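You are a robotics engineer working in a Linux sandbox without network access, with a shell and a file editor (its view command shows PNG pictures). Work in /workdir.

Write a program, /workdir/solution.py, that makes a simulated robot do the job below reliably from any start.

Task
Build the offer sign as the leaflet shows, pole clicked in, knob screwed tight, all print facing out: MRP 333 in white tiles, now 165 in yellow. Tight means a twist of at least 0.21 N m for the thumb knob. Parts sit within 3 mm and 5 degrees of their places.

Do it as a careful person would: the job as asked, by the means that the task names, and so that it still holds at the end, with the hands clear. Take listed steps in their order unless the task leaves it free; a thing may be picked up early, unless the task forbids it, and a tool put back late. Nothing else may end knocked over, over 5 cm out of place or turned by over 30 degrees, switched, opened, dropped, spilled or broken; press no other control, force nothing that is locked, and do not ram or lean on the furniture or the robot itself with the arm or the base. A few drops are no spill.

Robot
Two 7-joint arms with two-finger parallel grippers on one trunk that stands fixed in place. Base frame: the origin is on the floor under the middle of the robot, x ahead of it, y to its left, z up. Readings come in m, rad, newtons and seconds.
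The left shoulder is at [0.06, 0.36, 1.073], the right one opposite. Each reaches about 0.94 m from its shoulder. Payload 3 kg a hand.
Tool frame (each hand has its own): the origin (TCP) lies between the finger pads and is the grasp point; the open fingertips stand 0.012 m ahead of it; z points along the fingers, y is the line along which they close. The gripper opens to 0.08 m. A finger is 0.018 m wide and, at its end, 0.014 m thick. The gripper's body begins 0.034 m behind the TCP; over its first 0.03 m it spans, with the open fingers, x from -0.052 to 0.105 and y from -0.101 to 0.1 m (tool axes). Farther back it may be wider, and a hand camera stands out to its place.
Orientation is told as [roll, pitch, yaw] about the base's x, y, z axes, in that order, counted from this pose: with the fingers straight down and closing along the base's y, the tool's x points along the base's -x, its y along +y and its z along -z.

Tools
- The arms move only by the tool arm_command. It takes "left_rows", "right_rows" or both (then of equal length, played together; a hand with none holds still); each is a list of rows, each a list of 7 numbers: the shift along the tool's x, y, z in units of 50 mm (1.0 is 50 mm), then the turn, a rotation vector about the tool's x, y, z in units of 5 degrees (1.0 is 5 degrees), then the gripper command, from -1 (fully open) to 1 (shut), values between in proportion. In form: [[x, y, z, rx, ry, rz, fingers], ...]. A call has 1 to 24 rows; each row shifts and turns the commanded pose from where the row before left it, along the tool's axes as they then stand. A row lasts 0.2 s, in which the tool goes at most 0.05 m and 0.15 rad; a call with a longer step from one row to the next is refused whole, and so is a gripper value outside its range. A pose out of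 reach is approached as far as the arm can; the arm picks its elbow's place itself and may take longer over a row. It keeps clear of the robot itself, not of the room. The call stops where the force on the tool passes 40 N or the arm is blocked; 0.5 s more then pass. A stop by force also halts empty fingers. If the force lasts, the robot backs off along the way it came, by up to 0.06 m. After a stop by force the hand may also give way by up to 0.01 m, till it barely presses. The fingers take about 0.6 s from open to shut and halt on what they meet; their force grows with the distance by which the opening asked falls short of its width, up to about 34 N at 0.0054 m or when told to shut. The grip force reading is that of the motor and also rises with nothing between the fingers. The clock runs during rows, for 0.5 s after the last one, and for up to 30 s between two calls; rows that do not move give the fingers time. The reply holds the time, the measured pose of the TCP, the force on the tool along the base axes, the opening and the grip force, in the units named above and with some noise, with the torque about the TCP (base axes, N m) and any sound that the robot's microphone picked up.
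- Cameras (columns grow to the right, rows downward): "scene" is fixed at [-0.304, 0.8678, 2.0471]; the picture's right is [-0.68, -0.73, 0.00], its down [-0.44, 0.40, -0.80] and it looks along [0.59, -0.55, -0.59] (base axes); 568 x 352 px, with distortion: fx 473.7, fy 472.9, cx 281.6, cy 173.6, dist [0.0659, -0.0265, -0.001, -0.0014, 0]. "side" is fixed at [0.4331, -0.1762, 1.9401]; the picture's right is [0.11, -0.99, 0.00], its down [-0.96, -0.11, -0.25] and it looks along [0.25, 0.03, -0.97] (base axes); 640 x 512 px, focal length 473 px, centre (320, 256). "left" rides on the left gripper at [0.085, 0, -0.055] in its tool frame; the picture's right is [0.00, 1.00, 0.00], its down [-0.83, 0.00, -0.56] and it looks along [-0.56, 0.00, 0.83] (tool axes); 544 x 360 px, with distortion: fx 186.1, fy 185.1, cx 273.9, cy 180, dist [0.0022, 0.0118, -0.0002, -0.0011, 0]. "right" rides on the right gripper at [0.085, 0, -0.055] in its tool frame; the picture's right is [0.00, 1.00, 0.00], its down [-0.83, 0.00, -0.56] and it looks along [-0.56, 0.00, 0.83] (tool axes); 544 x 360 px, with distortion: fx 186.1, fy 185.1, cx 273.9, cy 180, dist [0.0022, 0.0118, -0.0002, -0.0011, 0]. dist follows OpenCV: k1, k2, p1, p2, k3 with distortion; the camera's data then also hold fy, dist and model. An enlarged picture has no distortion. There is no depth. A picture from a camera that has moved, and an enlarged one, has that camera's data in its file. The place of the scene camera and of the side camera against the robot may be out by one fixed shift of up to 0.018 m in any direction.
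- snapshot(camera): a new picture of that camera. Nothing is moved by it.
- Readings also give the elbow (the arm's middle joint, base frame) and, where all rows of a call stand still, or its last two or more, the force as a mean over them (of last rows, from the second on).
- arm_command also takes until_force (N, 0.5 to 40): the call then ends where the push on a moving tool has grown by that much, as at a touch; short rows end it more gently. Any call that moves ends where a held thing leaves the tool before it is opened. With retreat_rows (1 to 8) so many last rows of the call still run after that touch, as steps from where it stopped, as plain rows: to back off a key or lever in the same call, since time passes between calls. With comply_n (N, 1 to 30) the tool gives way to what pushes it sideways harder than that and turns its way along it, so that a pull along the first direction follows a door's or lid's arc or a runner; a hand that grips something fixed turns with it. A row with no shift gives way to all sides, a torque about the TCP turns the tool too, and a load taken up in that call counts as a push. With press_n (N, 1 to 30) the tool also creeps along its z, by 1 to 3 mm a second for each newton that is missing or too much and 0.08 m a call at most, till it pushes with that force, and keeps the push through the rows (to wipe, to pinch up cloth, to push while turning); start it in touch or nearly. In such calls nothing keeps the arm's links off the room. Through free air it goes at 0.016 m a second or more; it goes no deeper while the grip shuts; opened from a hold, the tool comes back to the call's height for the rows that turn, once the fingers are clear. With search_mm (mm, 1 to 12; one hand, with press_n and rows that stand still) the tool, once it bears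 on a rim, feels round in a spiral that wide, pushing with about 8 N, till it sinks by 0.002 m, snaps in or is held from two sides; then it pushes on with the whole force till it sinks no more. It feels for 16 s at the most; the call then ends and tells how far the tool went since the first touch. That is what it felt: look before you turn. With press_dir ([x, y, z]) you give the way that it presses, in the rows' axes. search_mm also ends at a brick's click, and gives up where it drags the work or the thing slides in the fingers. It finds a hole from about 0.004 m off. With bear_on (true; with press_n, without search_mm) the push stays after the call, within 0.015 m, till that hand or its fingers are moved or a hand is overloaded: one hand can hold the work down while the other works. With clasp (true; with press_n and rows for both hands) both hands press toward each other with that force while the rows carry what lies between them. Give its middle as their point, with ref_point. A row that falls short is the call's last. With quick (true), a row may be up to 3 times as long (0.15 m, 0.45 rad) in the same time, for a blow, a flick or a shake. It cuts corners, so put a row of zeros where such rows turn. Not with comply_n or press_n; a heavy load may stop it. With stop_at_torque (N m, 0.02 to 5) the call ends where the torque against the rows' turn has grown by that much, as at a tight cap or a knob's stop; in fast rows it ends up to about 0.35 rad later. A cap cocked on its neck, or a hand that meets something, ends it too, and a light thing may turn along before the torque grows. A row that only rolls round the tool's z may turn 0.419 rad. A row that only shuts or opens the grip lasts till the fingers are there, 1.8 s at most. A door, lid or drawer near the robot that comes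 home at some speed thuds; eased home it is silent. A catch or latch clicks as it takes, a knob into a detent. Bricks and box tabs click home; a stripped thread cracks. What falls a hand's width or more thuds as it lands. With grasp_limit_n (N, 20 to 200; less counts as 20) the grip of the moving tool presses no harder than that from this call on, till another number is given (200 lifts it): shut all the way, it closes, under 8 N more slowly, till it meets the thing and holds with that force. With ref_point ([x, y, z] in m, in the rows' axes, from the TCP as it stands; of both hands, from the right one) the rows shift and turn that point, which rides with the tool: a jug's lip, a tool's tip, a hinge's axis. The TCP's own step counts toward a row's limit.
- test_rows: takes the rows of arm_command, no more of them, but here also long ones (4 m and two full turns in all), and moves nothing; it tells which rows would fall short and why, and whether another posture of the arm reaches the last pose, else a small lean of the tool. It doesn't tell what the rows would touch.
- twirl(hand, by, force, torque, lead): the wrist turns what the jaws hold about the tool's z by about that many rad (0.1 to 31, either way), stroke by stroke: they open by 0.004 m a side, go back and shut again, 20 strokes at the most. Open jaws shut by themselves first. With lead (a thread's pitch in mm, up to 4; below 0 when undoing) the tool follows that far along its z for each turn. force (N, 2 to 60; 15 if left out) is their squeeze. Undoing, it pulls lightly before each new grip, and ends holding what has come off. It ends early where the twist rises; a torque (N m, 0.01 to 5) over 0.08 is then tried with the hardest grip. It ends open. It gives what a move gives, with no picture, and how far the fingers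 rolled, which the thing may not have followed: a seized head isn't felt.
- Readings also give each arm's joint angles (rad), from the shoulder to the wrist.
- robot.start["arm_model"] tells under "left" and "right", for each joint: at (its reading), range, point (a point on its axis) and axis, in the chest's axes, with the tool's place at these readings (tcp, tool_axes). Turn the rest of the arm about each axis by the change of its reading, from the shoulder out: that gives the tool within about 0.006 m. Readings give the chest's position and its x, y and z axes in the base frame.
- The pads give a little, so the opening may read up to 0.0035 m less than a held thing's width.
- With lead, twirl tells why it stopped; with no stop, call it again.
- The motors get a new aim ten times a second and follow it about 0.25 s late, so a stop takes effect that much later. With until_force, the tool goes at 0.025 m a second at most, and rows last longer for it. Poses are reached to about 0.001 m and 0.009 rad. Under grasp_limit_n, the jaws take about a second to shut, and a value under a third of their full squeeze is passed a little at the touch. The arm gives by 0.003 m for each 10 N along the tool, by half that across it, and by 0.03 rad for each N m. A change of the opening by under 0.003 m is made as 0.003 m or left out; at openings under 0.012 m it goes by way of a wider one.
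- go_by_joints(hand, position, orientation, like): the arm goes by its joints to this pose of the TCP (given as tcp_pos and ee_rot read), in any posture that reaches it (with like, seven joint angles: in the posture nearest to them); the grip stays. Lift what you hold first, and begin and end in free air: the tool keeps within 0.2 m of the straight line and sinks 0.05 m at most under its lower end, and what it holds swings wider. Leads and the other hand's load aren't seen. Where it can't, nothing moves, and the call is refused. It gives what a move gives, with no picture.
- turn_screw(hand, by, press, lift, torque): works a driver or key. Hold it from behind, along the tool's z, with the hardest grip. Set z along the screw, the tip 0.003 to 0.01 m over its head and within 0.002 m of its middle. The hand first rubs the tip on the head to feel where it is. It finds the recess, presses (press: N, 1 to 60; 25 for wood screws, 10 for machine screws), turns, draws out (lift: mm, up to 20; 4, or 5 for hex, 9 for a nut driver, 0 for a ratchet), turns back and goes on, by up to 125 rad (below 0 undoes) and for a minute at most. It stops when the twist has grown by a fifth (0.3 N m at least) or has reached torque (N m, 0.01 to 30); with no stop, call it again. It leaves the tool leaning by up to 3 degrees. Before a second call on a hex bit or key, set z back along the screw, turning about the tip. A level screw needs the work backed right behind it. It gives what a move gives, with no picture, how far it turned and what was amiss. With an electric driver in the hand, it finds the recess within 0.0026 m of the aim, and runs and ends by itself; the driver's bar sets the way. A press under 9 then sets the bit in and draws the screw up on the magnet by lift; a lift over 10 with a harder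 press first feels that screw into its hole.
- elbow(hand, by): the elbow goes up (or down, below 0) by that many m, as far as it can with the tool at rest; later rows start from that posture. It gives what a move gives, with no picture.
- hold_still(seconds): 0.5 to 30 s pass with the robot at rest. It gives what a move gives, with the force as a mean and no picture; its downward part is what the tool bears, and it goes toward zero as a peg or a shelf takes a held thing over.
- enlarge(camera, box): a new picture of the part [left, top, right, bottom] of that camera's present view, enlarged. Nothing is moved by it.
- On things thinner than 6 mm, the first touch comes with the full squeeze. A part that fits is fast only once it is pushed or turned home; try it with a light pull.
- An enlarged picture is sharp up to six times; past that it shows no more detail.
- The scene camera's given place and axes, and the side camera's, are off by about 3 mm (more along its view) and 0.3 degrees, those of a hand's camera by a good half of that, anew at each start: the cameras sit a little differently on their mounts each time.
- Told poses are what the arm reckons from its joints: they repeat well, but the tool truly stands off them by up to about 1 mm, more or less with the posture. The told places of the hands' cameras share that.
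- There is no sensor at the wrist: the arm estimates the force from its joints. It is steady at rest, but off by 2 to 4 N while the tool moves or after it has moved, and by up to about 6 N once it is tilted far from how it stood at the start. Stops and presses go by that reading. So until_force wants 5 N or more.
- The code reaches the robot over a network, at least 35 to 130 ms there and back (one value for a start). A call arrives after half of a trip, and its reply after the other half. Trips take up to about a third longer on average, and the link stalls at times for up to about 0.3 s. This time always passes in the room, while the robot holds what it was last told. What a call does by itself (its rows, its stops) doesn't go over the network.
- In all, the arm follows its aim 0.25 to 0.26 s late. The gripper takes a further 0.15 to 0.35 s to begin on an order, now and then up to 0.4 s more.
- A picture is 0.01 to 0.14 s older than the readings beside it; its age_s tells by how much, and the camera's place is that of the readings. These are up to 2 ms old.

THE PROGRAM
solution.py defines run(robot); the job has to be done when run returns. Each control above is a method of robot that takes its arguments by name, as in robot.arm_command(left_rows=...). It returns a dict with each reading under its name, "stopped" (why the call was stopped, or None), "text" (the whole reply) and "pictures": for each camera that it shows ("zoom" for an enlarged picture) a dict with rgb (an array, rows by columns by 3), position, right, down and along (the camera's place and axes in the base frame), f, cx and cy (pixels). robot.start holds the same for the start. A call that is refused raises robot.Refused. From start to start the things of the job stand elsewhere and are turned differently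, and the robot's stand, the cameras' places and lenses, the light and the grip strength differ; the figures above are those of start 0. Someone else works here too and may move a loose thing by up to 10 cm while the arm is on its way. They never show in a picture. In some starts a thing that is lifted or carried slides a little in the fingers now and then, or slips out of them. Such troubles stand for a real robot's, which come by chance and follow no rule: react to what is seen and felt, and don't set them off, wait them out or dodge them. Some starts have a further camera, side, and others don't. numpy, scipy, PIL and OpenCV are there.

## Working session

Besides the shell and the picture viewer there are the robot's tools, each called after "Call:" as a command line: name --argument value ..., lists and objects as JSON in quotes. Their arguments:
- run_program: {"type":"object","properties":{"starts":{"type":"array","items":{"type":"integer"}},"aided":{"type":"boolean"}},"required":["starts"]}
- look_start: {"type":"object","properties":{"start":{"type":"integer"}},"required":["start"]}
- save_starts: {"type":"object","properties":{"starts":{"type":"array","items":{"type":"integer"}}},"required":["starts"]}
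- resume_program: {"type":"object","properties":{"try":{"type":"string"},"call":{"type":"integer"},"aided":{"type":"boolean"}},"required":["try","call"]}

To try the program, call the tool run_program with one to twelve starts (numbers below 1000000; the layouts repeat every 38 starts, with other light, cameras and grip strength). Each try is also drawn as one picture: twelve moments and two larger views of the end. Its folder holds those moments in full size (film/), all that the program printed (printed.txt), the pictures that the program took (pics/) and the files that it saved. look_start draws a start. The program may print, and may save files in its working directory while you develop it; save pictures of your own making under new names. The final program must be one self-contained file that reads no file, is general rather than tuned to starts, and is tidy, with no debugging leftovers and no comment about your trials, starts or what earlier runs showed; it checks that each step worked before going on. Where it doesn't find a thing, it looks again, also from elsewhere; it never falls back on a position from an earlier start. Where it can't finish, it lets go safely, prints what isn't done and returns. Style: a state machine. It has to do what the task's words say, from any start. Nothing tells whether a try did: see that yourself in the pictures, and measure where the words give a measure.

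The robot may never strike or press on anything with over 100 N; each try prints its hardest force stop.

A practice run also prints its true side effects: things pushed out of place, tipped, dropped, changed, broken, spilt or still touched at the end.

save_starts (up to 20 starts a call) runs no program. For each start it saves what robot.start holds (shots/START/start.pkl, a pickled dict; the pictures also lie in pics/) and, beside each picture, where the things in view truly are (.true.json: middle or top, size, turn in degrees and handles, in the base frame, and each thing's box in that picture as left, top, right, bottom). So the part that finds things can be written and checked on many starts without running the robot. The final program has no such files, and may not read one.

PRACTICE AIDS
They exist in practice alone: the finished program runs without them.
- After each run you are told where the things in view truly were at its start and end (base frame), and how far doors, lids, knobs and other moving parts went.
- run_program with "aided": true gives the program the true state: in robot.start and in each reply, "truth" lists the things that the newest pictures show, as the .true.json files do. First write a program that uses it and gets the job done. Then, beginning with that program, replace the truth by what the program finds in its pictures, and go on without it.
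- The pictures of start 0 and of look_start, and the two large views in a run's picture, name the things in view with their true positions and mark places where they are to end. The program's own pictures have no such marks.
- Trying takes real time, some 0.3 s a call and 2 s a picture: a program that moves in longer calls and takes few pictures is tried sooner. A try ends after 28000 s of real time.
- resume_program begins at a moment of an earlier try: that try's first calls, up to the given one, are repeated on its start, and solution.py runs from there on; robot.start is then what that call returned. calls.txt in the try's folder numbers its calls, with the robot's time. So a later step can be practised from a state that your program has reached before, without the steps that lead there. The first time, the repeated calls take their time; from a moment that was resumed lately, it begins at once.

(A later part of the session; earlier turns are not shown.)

```bash
cd /workdir && wc -l src/*.py && cat src/00_head.py src/10_geometry.py src/20_shape.py
```

```text
    12 src/00_head.py
    88 src/10_geometry.py
   162 src/20_shape.py
   210 src/30_parts.py
   307 src/40_vision.py
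    44 src/45_digits.py
   251 src/50_arm.py
   234 src/60_world.py
   171 src/65_grips.py
   247 src/70_eyes.py
   400 src/90_job.py
  2126 total
"""Builds the offer sign as its leaflet shows."""

import math
from collections import Counter, namedtuple
from contextlib import contextmanager, suppress
from functools import cached_property, lru_cache, partial
from itertools import islice, product

import cv2
import numpy as np
from scipy.spatial import ConvexHull
from scipy.spatial.transform import Rotation


# ---------------------------------------------------------------------------
# Geometry.  A pose is a 4x4 matrix.  Lengths are in m, but shapes are drawn in mm.
# ---------------------------------------------------------------------------

MM = 1e-3
DEG = math.pi / 180
EX, EY, EZ = np.eye(3)


def shift(x=0.0, y=0.0, z=0.0):
    pose = np.eye(4)
    pose[:3, 3] = x, y, z
    return pose


def turn(axis, angle=1.0):
    pose = np.eye(4)
    pose[:3, :3] = cv2.Rodrigues(np.asarray(axis, float) * angle)[0]
    return pose


def invert(pose):
    inverse = np.eye(4)
    inverse[:3, :3] = pose[:3, :3].T
    inverse[:3, 3] = -pose[:3, :3].T @ pose[:3, 3]
    return inverse


def carry(pose, points):
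    return np.asarray(points, float) @ pose[:3, :3].T + pose[:3, 3]


def unit(vectors):
    vectors = np.asarray(vectors, float)
    return vectors / np.maximum(np.linalg.norm(vectors, axis=-1, keepdims=True), 1e-12)


def rotation_between(start, end):
    """Rotation vector, in base axes, that turns one pose into the other."""
    return Rotation.from_matrix(end[:3, :3] @ start[:3, :3].T).as_rotvec()


def angle_between(start, end):
    return float(np.linalg.norm(rotation_between(start, end)))


def distance(start, end):
    return float(np.linalg.norm(start[:3, 3] - end[:3, 3]))


def nudged(pose, move=(0, 0, 0), rotation=(0, 0, 0)):
    """The pose moved along, and turned in place about, the base axes."""
    result = turn(rotation) @ pose
    result[:3, 3] = pose[:3, 3] + move
    return result


def raised(pose, height):
    return nudged(pose, (0, 0, height))


def between(start, end, share):
    return nudged(start, (end[:3, 3] - start[:3, 3]) * share, rotation_between(start, end) * share)


def standing(position, heading):
    """Pose of an upright part.  With heading 0 its print faces the robot."""
    return shift(*position) @ turn(EZ, heading - math.pi / 2)


def heading_of(pose):
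    return math.atan2(pose[0, 0], -pose[1, 0])


def tilt_of(pose):
    return math.acos(min(1.0, max(-1.0, pose[2, 2])))


def righted(pose, pivot):
    """The pose with its tilt taken out by a turn about the pivot."""
    upright = standing((0, 0, 0), heading_of(pose))
    return nudged(upright, pivot - carry(upright, carry(invert(pose), pivot)))


def wrapped(angle, period=2 * math.pi):
    return (angle + period / 2) % period - period / 2


# ---------------------------------------------------------------------------
# Shapes: edges to be matched with pictures, coloured skin, and convex solids
# that hide things from a camera and stand in the way of a hand.
# ---------------------------------------------------------------------------

class Solid:
    """A convex body given by its corners."""

    def __init__(self, corners):
        self.corners = np.asarray(corners, float)
        planes = np.unique(np.round(ConvexHull(self.corners).equations, 7), axis=0)
        self.normals, self.offsets = planes[:, :3], -planes[:, 3]

    def depth(self, points):
        """How far each point lies outside (a lower bound); below 0 inside."""
        return (points @ self.normals.T - self.offsets).max(axis=1)

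    def hides(self, eye, points, shrink=0.35 * MM):
        """Which of the points have this body between them and the eye."""
        room = self.offsets - shrink - points @ self.normals.T
        rate = (eye - points) @ self.normals.T
        rate[np.abs(rate) < 1e-12] = 1e-12
        reach = room / rate
        enter = np.where(rate < 0, reach, 0.0).max(axis=1)
        leave = np.where(rate > 0, reach, 1.0).min(axis=1)
        return enter < leave


class Shape:
    """A part's model.  x points to its right, y to its back and z up; drawn in mm."""

    def __init__(self, spacing=3.0):
        self.spacing = spacing
        self.points, self.tangents, self.radii = np.zeros((0, 3)), np.zeros((0, 3)), np.zeros(0)
        self.skin, self.solids = {}, []

    def _add_edge(self, points, tangents, radius=0.0):
        self.points = np.vstack([self.points, np.asarray(points) * MM])
        self.tangents = np.vstack([self.tangents, np.broadcast_to(tangents, np.shape(points))])
        self.radii = np.append(self.radii, np.full(len(points), radius * MM))

    def line(self, start, end, radius=0.0):
        """A straight edge; with a radius, the two outlines of a rod about it."""
        start, end = np.array(start, float), np.array(end, float)
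        count = int(np.linalg.norm(end - start) / self.spacing + 0.987)
        points = start + np.outer((np.arange(count) + 0.5) / count, end - start)
        for side in ((radius, -radius) if radius else (0.0,)):
            self._add_edge(points, unit(end - start), side)

    def ring(self, centre, radius, axis=2, count=None):
        count = count or max(10, int(2 * math.pi * radius / self.spacing + 0.987))
        angles = (np.arange(count) + 0.5) * 2 * math.pi / count
        spokes = np.insert(np.c_[np.cos(angles), np.sin(angles)], axis, 0.0, axis=1)
        self._add_edge(np.array(centre) + radius * spokes, np.cross(np.eye(3)[axis], spokes))

    def rectangle(self, centre, half_x, half_y, corner=0.0):
        """The straight sides of a level rectangle with rounded corners."""
        x, y, z = centre
        for side in (-1, 1):
            self.line((x - half_x + corner, y + side * half_y, z), (x + half_x - corner, y + side * half_y, z))
            self.line((x + side * half_x, y - half_y + corner, z), (x + side * half_x, y + half_y - corner, z))

    def prism(self, polygon, axis, low, high, edges=True):
        ends = [np.insert(np.array(polygon, float), axis, level, axis=1) for level in (low, high)]
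        self.solids.append(Solid(np.vstack(ends) * MM))
        if edges:
            for index in range(len(polygon)):
                self.line(ends[0][index], ends[1][index])
                for end in ends:
                    self.line(end[index - 1], end[index])

    def box(self, xs, ys, zs, edges=True):
        corners = [(xs[0], ys[0]), (xs[1], ys[0]), (xs[1], ys[1]), (xs[0], ys[1])]
        self.prism(corners, 2, *zs, edges=edges)

    def cylinder(self, centre, radius, low, high, axis=2):
        angles = np.arange(24) * math.pi / 12
        self.prism(np.array(centre) + radius * np.c_[np.cos(angles), np.sin(angles)], axis, low, high, edges=False)
        ends = [np.insert(np.array(centre, float), axis, level) for level in (low, high)]
        self.line(*ends, radius=radius)
        for end in ends:
            self.ring(end, radius, axis)

    def post(self, centre, half_x, half_y, corner, low, high):
        """An upright bar with rounded corners."""
        x, y = centre
        polygon = []
        for quarter, (side_x, side_y) in enumerate(((1, 1), (-1, 1), (-1, -1), (1, -1))):
            axis = (x + side_x * (half_x - corner), y + side_y * (half_y - corner))
            self.line((*axis, low), (*axis, high), radius=corner)
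            for angle in (quarter + np.array([0, 0.5, 1])) * math.pi / 2:
                polygon.append((axis[0] + corner * math.cos(angle), axis[1] + corner * math.sin(angle)))
        self.prism(polygon, 2, low, high, edges=False)
        for level in (low, high):
            self.rectangle((x, y, level), half_x, half_y, corner * 0.7)

    def paint(self, colour, xs, ys, zs, counts=(5, 1, 5)):
        """Marks a patch of the surface as having a colour."""
        grid = np.meshgrid(*[np.linspace(*span, count) for span, count in zip((xs, ys, zs), counts)])
        points = np.stack(grid, axis=-1).reshape(-1, 3) * MM
        self.skin[colour] = np.vstack([self.skin.get(colour, np.zeros((0, 3))), points])

    def add(self, other, pose):
        self.points = np.vstack([self.points, carry(pose, other.points)])
        self.tangents = np.vstack([self.tangents, other.tangents @ pose[:3, :3].T])
        self.radii = np.append(self.radii, other.radii)
        self.solids += [Solid(carry(pose, solid.corners)) for solid in other.solids]
        for colour, points in other.skin.items():
            self.skin[colour] = np.vstack([self.skin.get(colour, np.zeros((0, 3))), carry(pose, points)])
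        return self

    @cached_property
    def corners(self):
        return np.vstack([solid.corners for solid in self.solids])

    @cached_property
    def middle(self):
        return (self.corners.min(axis=0) + self.corners.max(axis=0)) / 2

    @cached_property
    def size(self):
        """Radius of a ball about the middle that holds the shape."""
        return float(np.linalg.norm(self.corners - self.middle, axis=1).max())

    @cached_property
    def hull(self):
        low, high = self.corners.min(axis=0), self.corners.max(axis=0)
        return Solid(list(product(*zip(low, high))))

    def hides(self, pose, eye, points):
        back = invert(pose)
        eye, points = carry(back, eye), carry(back, points)
        hidden = self.hull.hides(eye, points)
        if hidden.any():
            hidden[hidden] = np.any([solid.hides(eye, points[hidden]) for solid in self.solids], axis=0)
        return hidden

    def nearest(self, pose, points, most):
        """The least distance of the points from this shape, as far as it is under most."""
        points = carry(invert(pose), points)
        points = points[self.hull.depth(points) < most]
        return min([most] + [float(solid.depth(points).min()) for solid in self.solids if len(points)])

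    def outline(self, pose, eye):
        """Edge points and tangents in the base frame; those of rods depend on the eye."""
        points, tangents = carry(pose, self.points), self.tangents @ pose[:3, :3].T
        sight = eye - points
        sight -= tangents * np.sum(sight * tangents, axis=1, keepdims=True)
        sine = self.radii / np.maximum(np.linalg.norm(sight, axis=1), 0.02)
        spokes = np.cross(tangents, unit(sight)) * np.sqrt(1 - sine ** 2)[:, None] + unit(sight) * sine[:, None]
        return points + self.radii[:, None] * spokes, tangents


def clearance(bodies, obstacles, most):
    """The least distance between two lists of (shape, pose), as far as it is under most."""
    for (shape, pose), (other, place) in product(bodies, obstacles):
        if other.nearest(place, carry(pose, [shape.middle]), shape.size + most) < shape.size + most:
            most = other.nearest(place, carry(pose, shape.points), most)
            most = shape.nearest(pose, carry(place, other.points), most)
    return most
```

```bash
cd /workdir && cat src/30_parts.py src/40_vision.py
```

```text
# ---------------------------------------------------------------------------
# The parts of the sign, their holders, the work station and the hand.
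# Each part has its origin in the middle of its lower end.
# ---------------------------------------------------------------------------

TABLE_TOP, HOLDER_TOP, FOOT_TOP = 0.876, 0.884, 0.888
TABLE_FRONT = -112.0
SLOT_DEPTH, THREAD_PITCH = 15.5, 1.0
YELLOW_SLOTS = [(29.1 + 47.8 * index, -68.0, 4.0) for index in (-1, 0, 1)]
WHITE_SLOTS = [(43.0 + 37.9 * index, -44.0, 64.0) for index in (-1, 0, 1)]
PLATE_SLOT, DISC_SLOT = (-43.7, -20.1, 105.5), (65.9, -20.1, 105.5)
RACK_WHITE = [(57.0 * index, -28.0, 8.0) for index in range(-2, 3)]
RACK_YELLOW = [(57.0 * index, 28.0, 8.0) for index in range(-2, 3)]
HOLDER_PLATE, HOLDER_DISC, HOLDER_POLE = (-70.0, -75.0, 8.0), (40.0, -55.0, 8.0), (118.0, 80.0, 8.0)
POLE_IN_FOOT, FRAME_ON_POLE, KNOB_ON_FRAME = (0, 0, 12.0), (0, 0, 54.5), (0, 0, 118.9)
SLEEVE_MOUTH = (0, 0, 69.3)
QUARTERS, TWELFTHS = range(0, 360, 90), range(0, 360, 30)


def at(place):
    """The pose of a place that is given in mm."""
    return shift(*np.array(place) * MM)


def add_slot(shape, place, width):
    x, y, floor = place
    half, rim = width / 2, floor + SLOT_DEPTH
    shape.box((x - half - 2.6, x + half + 2.6), (y - 5.2, y + 5.2), (floor, rim), edges=False)
    shape.rectangle((x, y, rim), half + 3.2, 5.2, 3.0)
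    shape.rectangle((x, y, rim), half + 1.9, 3.9, 2.3)


def make_foot():
    shape = Shape(4.0)
    shape.box((-94.7, 94.7), (-106.7, 22.7), (0.3, 11.7))
    shape.spacing = 1.5
    shape.post((0, 0), 13.2, 13.2, 4.0, 12, 48)
    shape.rectangle((0, 0, 48), 10.8, 10.8, 2.5)
    shape.paint("light", (-85, 85), (-98, 14), (12, 12), (7, 5, 1))
    return shape


def make_pole():
    shape = Shape(4.0)
    shape.post((0, 0), 8, 8, 1.2, 0, 170)
    shape.spacing = 1.2
    for level in (0, 170):
        shape.rectangle((0, 0, level), 7.9, 7.9, 1.5)
    shape.cylinder((0, 0), 2.9, 170, 181)
    return shape


def make_frame():
    shape = Shape()
    wall = [(-73.5, 0), (12, 0), (12, 30), (-11, 105.5), (-25.7, 105.5), (-73.5, 15)]
    for span in ((-107, -104.1), (104.1, 107)):
        shape.prism(wall, 0, *span)
    for ys, zs in (((-73.5, -46.3), (0.3, 3.5)), ((-49.7, -46.3), (3.5, 64.4)), ((-49.7, -22.4), (61, 64.4)),
                   ((-25.8, -22.4), (64.4, 105.5)), ((-25.8, -11), (102.1, 105.5))):
        shape.box((-104.1, 104.1), ys, zs, edges=False)
    for y, z in ((-73.5, 3.5), (-49.7, 3.5), (-49.7, 64.4), (-25.8, 64.4), (-25.8, 105.5), (-11, 105.5),
                 (-11, 102.1), (-22.4, 61), (-46.3, 0.3)):
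        shape.line((-104.1, y, z), (104.1, y, z))
    for places, width in ((YELLOW_SLOTS, 40), (WHITE_SLOTS, 30), ([PLATE_SLOT], 110), ([DISC_SLOT], 30)):
        for place in places:
            add_slot(shape, place, width)
    shape.spacing = 1.5
    shape.post((0, 0), 11.7, 11.7, 4.0, 69.3, 115.5)
    shape.box((-11.9, 11.9), (-11.9, 11.9), (115.5, 118.9))
    shape.ring((0, 0, 118.9), 3.9)
    for y, zs in ((-49.7, (25, 58)), (-46.3, (10, 55)), (-25.8, (84, 100)), (-22.4, (70, 98))):
        shape.paint("green", (-30, 95), (y, y), zs, (6, 1, 2))
    for x in (-107, 107):
        shape.paint("green", (x, x), (-45, -10), (15, 60), (1, 2, 2))
    return shape


def make_knob():
    shape = Shape(1.5)
    shape.cylinder((0, 0), 8, 0, 10)
    shape.cylinder((0, 0), 13.75, 10, 24)
    for level, hole in ((0, 4.3), (24, 3.5)):
        shape.ring((0, 0, level), hole, count=24)
        shape.paint("dark", (-5, 5), (-5, 5), (level, level), (2, 2, 1))
        shape.paint("black", (-1, 1), (-1, 1), (level, level), (5, 5, 1))
    for side in (-13.75, 13.75):
        shape.paint("dark", (-2, 2), (side, side), (13, 21), (2, 1, 2))
    return shape


def make_card(width, height, colour):
    shape = Shape(1.5 if width < 50 else 2.5)
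    half = width / 2 - 0.1
    shape.box((-half, half), (-1.9, 1.9), (0.1, height - 0.1))
    shape.spacing = 0.5
    for x, z in product((-half, half), (0.1, height - 0.1)):
        shape.line((x, -1.4, z), (x, 1.4, z))
    for y in (-1.6, 1.6):
        shape.paint(colour, (3.5 - half, half - 3.5), (y, y), (SLOT_DEPTH + 4, height - 4), (2, 1, 4))
        shape.paint(colour, (3.5 - half, half - 3.5), (y, y), (height - 2.5, height - 2.5), (4, 1, 1))
    shape.paint(colour, (3.5 - half, half - 3.5), (0, 0), (height - 0.3, height - 0.3), (4, 1, 1))
    return shape


def make_disc():
    shape = Shape(2.0)
    shape.cylinder((0, 55), 35.9, -2, 2, axis=1)
    shape.spacing = 1.0
    shape.box((-14.9, 14.9), (-1.9, 1.9), (0.1, 22))
    shape.paint("yellow", (-14, 14), (-1.7, -1.7), (42, 68), (5, 1, 2))
    shape.paint("red", (-20, 20), (1.7, 1.7), (35, 75), (3, 1, 3))
    for angle in np.arange(-120, 121, 30) * DEG:
        x, z = 35.4 * math.sin(angle), 55 + 35.4 * math.cos(angle)
        shape.paint("red", (x, x), (0, 0), (z, z), (1, 1, 1))
    return shape


def make_holder(half_x, half_y, slots):
    shape = Shape(6.0)
    shape.box((-half_x, half_x), (-half_y, half_y), (0, 8))
    for place, width in slots:
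        add_slot(shape, place, width)
    return shape


def make_station():
    """The table and all that stands round the work, about the middle of the tile rack."""
    shape = Shape()
    shape.box((-600, 1200), (TABLE_FRONT, 600), (-60, 0), edges=False)
    shape.box((-600, 1200), (278, 600), (295, 900), edges=False)
    shape.box((-600, 1200), (325, 600), (0, 295), edges=False)
    shape.box((765, 825), (268, 325), (0, 295), edges=False)
    shape.box((885, 1200), (150, 325), (0, 295), edges=False)
    shape.box((435, 545), (152, 238), (0, 33), edges=False)
    shape.box((-475, -365), (150, 325), (0, 295), edges=False)
    shape.box((-800, -560), (40, 325), (0, 295), edges=False)
    leaflet = Shape()
    leaflet.prism([(-97, 0), (97, 0), (60, 266), (30, 266)], 0, -210, 210, edges=False)
    return shape.add(leaflet, at((-57, 200, 0)) @ turn(EZ, 12 * DEG))


FOOT, POLE, FRAME, KNOB, DISC = make_foot(), make_pole(), make_frame(), make_knob(), make_disc()
WHITE_TILE, YELLOW_TILE = make_card(30, 43, "light"), make_card(40, 61, "yellow")
PLATE = make_card(110, 45, "purple")
RACK = make_holder(145, 50, [(place, 30) for place in RACK_WHITE] + [(place, 40) for place in RACK_YELLOW])
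HOLDER = make_holder(135, 100, [(HOLDER_PLATE, 110), (HOLDER_DISC, 30)])
HOLDER.box((106, 130), (68, 92), (8, 38), edges=False)
STATION = make_station()
TILES = (WHITE_TILE, YELLOW_TILE)
CARDS = (*TILES, PLATE, DISC)


@lru_cache(maxsize=None)
def ways_to_rest(shape, fallen=True):
    """The poses in which a shape may be found on a level top, with its middle over the origin."""
    all_round = range(0, 360, 15)
    if shape is KNOB:
        ways = [(0, 0), (180, 0), *product([90] * fallen, range(0, 360, 20))]
    elif shape in CARDS:
        ways = product([90, -90], all_round)
    elif shape is POLE:
        ways = product([90], all_round)
    else:
        ways = product([0], range(-30, 31, 15) if shape in (RACK, HOLDER) else all_round)
    poses = [standing((0, 0, 0), heading * DEG) @ turn(EX, tumble * DEG) for tumble, heading in ways]
    return [nudged(pose, -np.append(carry(pose, shape.middle)[:2], carry(pose, shape.corners)[:, 2].min()))
            for pose in poses]


def finger_marks(gap):
    """The edges by which the fingers show in the hand's own camera, in tool axes."""
    shape = Shape(1.5)
    for side in (-1, 1):
        for ends in (((8.82, 9.43, 8.0), (8.82, 9.43, -4.5)), ((8.82, 14.33, 8.0), (8.82, 14.33, -4.5)),
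                     ((8.82, 2, 9.3), (8.82, 13, 9.3)), ((8.82, 2, -5.82), (8.82, 8.5, -5.82)),
                     ((-8.82, 2, -5.82), (-8.82, 7, -5.82)), ((7.5, 8, -6.33), (-7.5, 8, -6.33)),
                     ((9, 8.9, -7.7), (9, 17.07, -20)), ((-9, 8.6, -7.5), (-9, 13.06, -16)),
                     ((9, 16.58, -7.7), (9, 24.94, -20))):
            shape.line(*[(x, side * (gap / MM / 2 + y), z) for x, y, z in ends])
    shape.box((-18, 18), (-102, 102), (-105, -34), edges=False)
    return shape


@lru_cache(maxsize=None)
def finger_shape(gap_mm):
    shape = Shape(4.0)
    for side in (-1, 1):
        inner = side * gap_mm / 2
        pad = [(-8.9, -6), (8.9, -6), (8.9, 9.3), (5.5, 12), (-5.5, 12), (-8.9, 9.3)]
        shape.prism(pad, 1, inner, inner + side * 14.3)
        shank = [(8, -6), (15.6, -6), (26.5, -23), (26.5, -34), (10, -34)]
        shape.prism([(inner + side * y, z) for y, z in shank], 0, -9.5, 9.5)
    shape.box((-18, 18), (-102, 102), (-105, -34), edges=False)
    return shape


def make_hand():
    """The gripper's body with its camera and wrist, in tool axes, and a little air round it."""
    shape = Shape(9.0)
    shape.box((-22, 22), (-106, 106), (-109, -30))
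    shape.box((-56, -18), (-20, 20), (-84, -39))
    shape.prism([(67, -41), (110, -41), (110, -83), (28, -104), (18, -81)], 1, -17, 17)
    shape.cylinder((0, 0), 49, -200, -101)
    shape.box((-24, 24), (-88, -40), (-152, -105))
    return shape


HAND = make_hand()


# ---------------------------------------------------------------------------
# Vision: shapes are searched for in pictures and then fitted to their edges.
# ---------------------------------------------------------------------------

class View:
    """An undistorted picture, its camera's pose, and the (shape, pose) pairs in the way."""

    BINS = 8

    def __init__(self, rgb, camera, focal, centre, blockers=(), white=(1.0, 1.0, 1.0)):
        self.rgb, self.camera, self.focal = rgb, camera, focal
        self.centre = np.array(centre, float) - 0.5
        self.blockers, self.white = list(blockers), np.array(white, np.float32)
        self._maps = {}

    @property
    def eye(self):
        return self.camera[:3, 3]

    def project(self, points):
        local = (points - self.eye) @ self.camera[:3, :3]
        depth = np.maximum(local[..., 2], 1e-3)
        return self.centre + self.focal * local[..., :2] / depth[..., None], depth

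    def inside(self, pixels, border=3):
        height, width = self.rgb.shape[:2]
        return ((pixels > border) & (pixels < (width - 1 - border, height - 1 - border))).all(axis=-1)

    def sees(self, points, blockers=(), border=3):
        seen = self.inside(self.project(points)[0], border)
        for shape, pose in [*blockers, *self.blockers]:
            if seen.any():
                seen[seen] = ~shape.hides(pose, self.eye, points[seen])
        return seen

    def edge_normals(self, points, tangents):
        """Unit normals of edges in the picture, and how little the edges are foreshortened."""
        pixels, depth = self.project(points)
        along = (self.project(points + 1e-4 * tangents)[0] - pixels) * (depth / self.focal / 1e-4)[:, None]
        return unit(along[:, ::-1] * (1, -1)), np.minimum(np.linalg.norm(along, axis=1), 1.0)

    @staticmethod
    def sample(image, pixels):
        flat = np.clip(pixels, -9, 9999).astype(np.float32).reshape(-1, pixels.shape[-2], 2)
        values = cv2.remap(image, flat, None, cv2.INTER_LINEAR, borderValue=0)
        return values.reshape(pixels.shape[:-1] + image.shape[2:])

    @cached_property
    def gradients(self):
        """Gradients of the colour planes along x and y, in units of the picture's grain."""
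        smooth = cv2.GaussianBlur(np.sqrt(self.rgb.astype(np.float32) + 4), (0, 0), 0.9)
        pair = [cv2.Scharr(smooth, -1, 1, 0), cv2.Scharr(smooth, -1, 0, 1)]
        grain = max(float(np.percentile(np.linalg.norm(pair[0], axis=2), 40)), 0.3)
        return [part / grain for part in pair]

    def edge_map(self, tolerance):
        """For each edge direction: how well an edge within so many pixels shows."""
        tolerance = max(1, int(round(tolerance)))
        if tolerance not in self._maps:
            grad_x, grad_y = self.gradients
            angles = np.arange(self.BINS) * math.pi / self.BINS
            across = [np.linalg.norm(grad_x * math.cos(a) + grad_y * math.sin(a), axis=2) for a in angles]
            disc = cv2.getStructuringElement(cv2.MORPH_ELLIPSE, (tolerance // 2 * 2 + 1,) * 2)
            layers = []
            for index, angle in enumerate(angles):
                layer = np.maximum(across[index] - across[index - self.BINS // 2], 0)
                layer = cv2.filter2D(layer, -1, streak(angle + math.pi / 2, 4))
                layer = cv2.dilate(layer ** 2 / (layer ** 2 + 4), disc)
                layers.append(cv2.GaussianBlur(layer, (0, 0), 0.4 * tolerance + 0.3))
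            layers = np.array(layers)
            self._maps[tolerance] = layers - 0.8 * layers.mean(axis=0)
        return self._maps[tolerance]

    def colour_map(self, colour):
        if colour not in self._maps:
            self._maps[colour] = colour_likeness(cv2.GaussianBlur(self.rgb, (0, 0), 1.3) / self.white, colour)
        return self._maps[colour]

    def edge_offsets(self, pixels, normals, reach):
        """Edges found across each model point: their offsets in pixels and their strengths."""
        steps = np.arange(-reach - 1, reach + 2)
        tangents = normals[:, ::-1] * (1, -1)
        spots = pixels[:, None] + steps[None, :, None] * normals[:, None]
        grad_x, grad_y = (sum(self.sample(part, spots + k * tangents[:, None]) for k in (-3, -1.5, 0, 1.5, 3)) / 5
                          for part in self.gradients)
        across = np.linalg.norm(grad_x * normals[:, :1, None] + grad_y * normals[:, 1:, None], axis=2)
        along = np.linalg.norm(grad_x * tangents[:, :1, None] + grad_y * tangents[:, 1:, None], axis=2)
        before, here, after = across[:, :-2], across[:, 1:-1], across[:, 2:]
        peaks = (here > before) & (here >= after) & (here > 1.5) & (here > 2 * along[:, 1:-1])
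        offsets = steps[1:-1] + 0.5 * (after - before) / np.maximum(2 * here - before - after, 1e-6)
        return np.where(peaks, offsets, 0.0), np.where(peaks, (here - 1) / (here + 2.5), 0.0)


def streak(angle, half):
    """A filter that averages along a direction."""
    x, y = np.meshgrid(*[np.arange(-half, half + 1.0)] * 2)
    along, across = x * math.cos(angle) + y * math.sin(angle), y * math.cos(angle) - x * math.sin(angle)
    kernel = np.exp(-across ** 2 / 0.6 - along ** 2 / half ** 2)
    return (kernel / kernel.sum()).astype(np.float32)


def ramp(values, low, high):
    return np.clip((values - low) / (high - low), 0, 1).astype(np.float32)


def colour_likeness(image, colour):
    """From 0 to 1: how much each pixel has one of the parts' colours."""
    red, green, blue = np.moveaxis(np.log(image.astype(np.float32) + 6), -1, 0)
    light = (red + green + blue) / 3
    plain = ramp(np.maximum(abs(red - green), abs(blue - green)), 0.30, 0.18)
    if colour == "yellow":
        return ramp(np.minimum(red, green) - blue, 0.35, 0.6) * ramp(red - green, 0.45, 0.3) * ramp(red, 4.0, 4.4)
    if colour == "red":
        return ramp(red - np.maximum(green, blue), 0.3, 0.55)
    if colour == "purple":
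        return ramp(blue - green, 0.28, 0.45) * ramp(red - green, 0.02, 0.12)
    if colour == "green":
        return ramp(green - red, 0.14, 0.24) * ramp(blue - green, 0.13, 0.06) * ramp(blue - green, -0.25, -0.15)
    if colour == "light":
        return plain * ramp(light, 4.35, 4.6)
    if colour == "black":
        return ramp(light, 3.4, 3.1)
    return ramp(light, 4.3, 4.05) * ramp(blue - red, 0.22, 0.12) * ramp(green - red, 0.16, 0.1)


Match = namedtuple("Match", "pose score")
CELL = 0.08
NO_SHIFT = np.zeros((1, 3))


def search(shape, guesses, views, span, step, others=(), keep=4):
    """Tries each guess at all level shifts up to span; gives the best distinct matches."""
    ticks = np.arange(-round(span / step), round(span / step) + 1) * step
    shifts = np.array([(x, y, 0.0) for x, y in product(ticks, ticks)])
    some = thinned(np.arange(len(shape.points)), 300)
    matches = []
    for guess in guesses:
        blockers = [(shape, guess), *others]
        sums, weight = np.zeros(len(shifts)), 0.0
        for view in views:
            pixel, depth = view.project(carry(guess, shape.middle))
            if view.inside(pixel, -0.5 * view.focal * shape.size / depth):
                points, tangents = (table[some] for table in shape.outline(guess, view.eye))
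                chosen = thinned(np.flatnonzero(view.sees(points, blockers, -99)), 120)
                normals, weights = view.edge_normals(points[chosen], tangents[chosen])
                bins = np.round(np.arctan2(normals[:, 1], normals[:, 0]) / math.pi * View.BINS).astype(int) % View.BINS
                column, row, inside = _lookup(view, points[chosen], shifts)
                sums += (view.edge_map(min(step * view.focal / depth, 12))[bins, row, column] * inside) @ weights
                weight += inside @ weights
        scores = sums / np.maximum(weight, 25) * (0.2 + 0.8 * colour_share(shape, guess, views, others, shifts))
        scores *= exposure(shape, guess, views, others, shifts)
        matches.append(Match(nudged(guess, shifts[np.argmax(scores)]), float(scores.max())))
    distinct = []
    for match in sorted(matches, key=lambda m: -m.score):
        if len(distinct) < keep and all(
                distance(match.pose, m.pose) > 3 * step or angle_between(match.pose, m.pose) > 25 * DEG for m in distinct):
            distinct.append(match)
    return distinct


def colour_share(shape, pose, views, others=(), shifts=NO_SHIFT):
    """For each shift of the pose: the share of the shape's skin that shows in its colours."""
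    sums, counts = np.ones((2, len(shifts)))
    for view, (colour, skin) in product(views, shape.skin.items()):
        skin = carry(pose, skin[thinned(np.arange(len(skin)), 80)])
        column, row, inside = _lookup(view, skin[view.sees(skin, [(shape, pose), *others], -99)], shifts)
        sums += (view.colour_map(colour)[row, column] * inside).sum(axis=1)
        counts += inside.sum(axis=1)
    return sums / counts


def exposure(shape, pose, views, others, shifts=NO_SHIFT):
    """For each shift of the pose: 1, or less where the shape would be hidden for the most part."""
    points = carry(pose, shape.points[thinned(np.arange(len(shape.points)), 9)]) + shifts[:, None]
    seen = np.any([view.sees(points.reshape(-1, 3), others) for view in views], axis=0)
    return np.minimum(seen.reshape(len(shifts), -1).mean(axis=1) / 0.6, 1.0)


def rests_freely(shape, pose, others):
    """Whether a shape at this pose is neither sunk into a larger thing nor afloat."""
    gap = clearance([(shape, pose)], [body for body in others if body[0].size > shape.size], 3 * MM)
    return gap > -2.5 * MM and (gap < 3 * MM or carry(pose, shape.corners)[:, 2].min() < TABLE_TOP + MM)


def find(shape, rests, spots, views, others=(), levels=(TABLE_TOP,)):
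    """Looks for a shape round the spots, in each of its ways to rest and on each level."""
    step = min(shape.size / 6, 12 * MM)
    cube = np.array(list(product(*[np.linspace(-CELL / 2, CELL / 2, 9)] * 2, (-shape.size / 4, 0, shape.size / 4))))
    guesses = []
    for spot in spots:
        place = shift(*spot, np.mean(levels))
        cloud = carry(place @ rests[0], shape.middle) + cube
        if not shape.skin or any(
                view.sample(view.colour_map(colour), view.project(cloud)[0])[view.sees(cloud, others)].sum() > 1
                for view, colour in product(views, shape.skin)):
            guesses += [place @ rest for rest in rests]
    best = Match(None, 0.0)
    for rough in search(shape, guesses, views, CELL / 2, step, others, keep=4):
        for level in levels:
            turns = [nudged(rough.pose, (0, 0, level - np.mean(levels)), (0, 0, angle * DEG)) for angle in range(-9, 10, 3)]
            pose = search(shape, turns, views, 2 * step, step / 4, others, keep=1)[0].pose
            if rests_freely(shape, pose, others):
                pose, score = fit(shape, pose, views, freedoms(move=(4, 4, 0), rotation=(0, 0, 2)), others, tries=4)
                best = max(best, Match(pose, score * exposure(shape, pose, views, others)[0]), key=lambda m: m.score)
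    return best


def thinned(indices, most):
    return indices if len(indices) <= most else indices[np.linspace(0, len(indices) - 1, most).astype(int)]


def _lookup(view, points, shifts):
    pixels = np.rint(view.project(points[None] + shifts[:, None])[0])
    inside = view.inside(pixels, 0)
    pixels = np.where(inside[..., None], pixels, 0).astype(int)
    return pixels[..., 0], pixels[..., 1], inside


class EdgeSet:
    """The edges that pictures show near a shape at a pose, and how a small move would meet them."""

    def __init__(self, shape, pose, views, reach, others=(), pivot=None):
        self.pivot = carry(pose, shape.middle) if pivot is None else pivot
        rows = [self._gather(shape, pose, view, reach, others) for view in views]
        rows = [row for row in rows if row]
        self.count = sum(len(row[0]) for row in rows)
        if rows:
            self.rates, self.offsets, self.strengths, self.weights, self.pixel = (
                np.concatenate(column) for column in zip(*rows))

    def _gather(self, shape, pose, view, reach, others):
        points, tangents = shape.outline(pose, view.eye)
        seen = view.sees(points, [(shape, pose), *others])
        if not seen.any():
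            return None
        points, tangents = points[seen], tangents[seen]
        pixels, depth = view.project(points)
        normals, weights = view.edge_normals(points, tangents)
        pixel = depth / view.focal
        rates = np.stack([np.sum((view.project(points + 1e-5 * axis)[0] - pixels) * normals, axis=1)
                          for axis in np.eye(3)], axis=1) * pixel[:, None] / 1e-5
        offsets, strengths = view.edge_offsets(pixels, normals, int(np.clip(reach / np.median(pixel), 3, 45)))
        strongest = np.argsort(-strengths, axis=1)[:, :7]
        offsets, strengths = (np.take_along_axis(table, strongest, axis=1) for table in (offsets, strengths))
        rates = np.hstack([rates, np.cross(points - self.pivot, rates)])
        return rates, offsets * pixel[:, None], strengths, weights, pixel

    def likeness(self, moves, blur):
        """For each move and model point, how near and strong its edges are."""
        misses = self.offsets[None] - (moves @ self.rates.T)[:, :, None]
        spread = blur ** 2 + (0.6 * self.pixel[:, None]) ** 2
        return self.strengths * np.exp(-misses ** 2 / (2 * spread)), misses

    def score(self, moves, blur):
        return self.likeness(moves, blur)[0].max(axis=2) @ self.weights / self.weights.sum()

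    def settle(self, move, freedom, blurs, drift):
        """Least squares on the nearest edges.  A move is freedom @ (numbers of about 1)."""
        for blur in blurs:
            likeness, misses = (table[0] for table in self.likeness((freedom @ move)[None], blur))
            best = likeness.argmax(axis=1)[:, None]
            miss = np.take_along_axis(misses, best, axis=1)[:, 0]
            weight = np.take_along_axis(likeness, best, axis=1)[:, 0] * self.weights
            weight = weight / (4 * (max(blur / 2, 0.25 * MM) ** 2 + (0.6 * self.pixel) ** 2))
            rates = self.rates @ freedom
            normal = rates.T @ (rates * weight[:, None]) + np.eye(len(move))
            move = move + np.linalg.solve(normal, rates.T @ (weight * miss) - move - drift)
        return move


def freedoms(axes=np.eye(4), move=(0, 0, 0), rotation=(0, 0, 0)):
    """The moves that a fit may make: so many mm along, and degrees about, the given axes."""
    table = np.zeros((6, 6))
    table[:3, :3] = axes[:3, :3] * np.array(move) * MM
    table[3:, 3:] = axes[:3, :3] * np.array(rotation) * DEG
    return table[:, np.abs(table).sum(axis=0) > 0]


def fit(shape, pose, views, freedom, others=(), pivot=None, tries=10):
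    """Fits a pose to the pictures' edges.  The score tells how well the edges and colours show."""
    pivot = shape.middle if pivot is None else invert(pose)[:3] @ np.append(pivot, 1)
    reach = np.abs(freedom[:3]).sum(axis=1).max() + shape.size * np.abs(freedom[3:]).sum(axis=1).max()
    drift = np.zeros(freedom.shape[1])
    for stage, reach in enumerate((float(np.clip(reach, 2 * MM, 12 * MM)), 2 * MM, 1.2 * MM)):
        edges = EdgeSet(shape, pose, views, reach, others, carry(pose, pivot))
        if edges.count < 8:
            return Match(pose, 0.0)
        if stage == 0:
            starts = np.random.default_rng(0).uniform(-1, 1, (300, len(drift)))
            starts[0] = 0
            ranking = np.concatenate([edges.score(chunk @ freedom.T, reach / 6) for chunk in np.split(starts, 6)])
            blurs = np.geomspace(max(reach / 5, 0.6 * MM), 0.3 * MM, 7)
            moves = np.array([edges.settle(starts[index], freedom, blurs, drift)
                              for index in (0, *np.argsort(-ranking)[:tries])])
            steps = moves @ freedom.T
            shifts = steps[:, :3] + np.cross(steps[:, 3:], carry(pose, shape.middle) - edges.pivot)
            scores = edges.score(steps, 0.35 * MM) * (0.7 + 0.3 * colour_share(shape, pose, views, others, shifts))
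            move = moves[np.argmax(scores - 0.004 * (moves ** 2).sum(axis=1))]
        else:
            move = edges.settle(0 * drift, freedom, np.array([0.7, 0.5, 0.4, 0.3]) * MM, drift)
        drift += move
        step = freedom @ move
        pose = shift(*(edges.pivot + step[:3])) @ turn(step[3:]) @ shift(*-edges.pivot) @ pose
    colour = colour_share(shape, pose, views, others)[0]
    return Match(pose, float(edges.score(step[None], 0.45 * MM)[0] * (0.5 + 0.5 * colour)))
```

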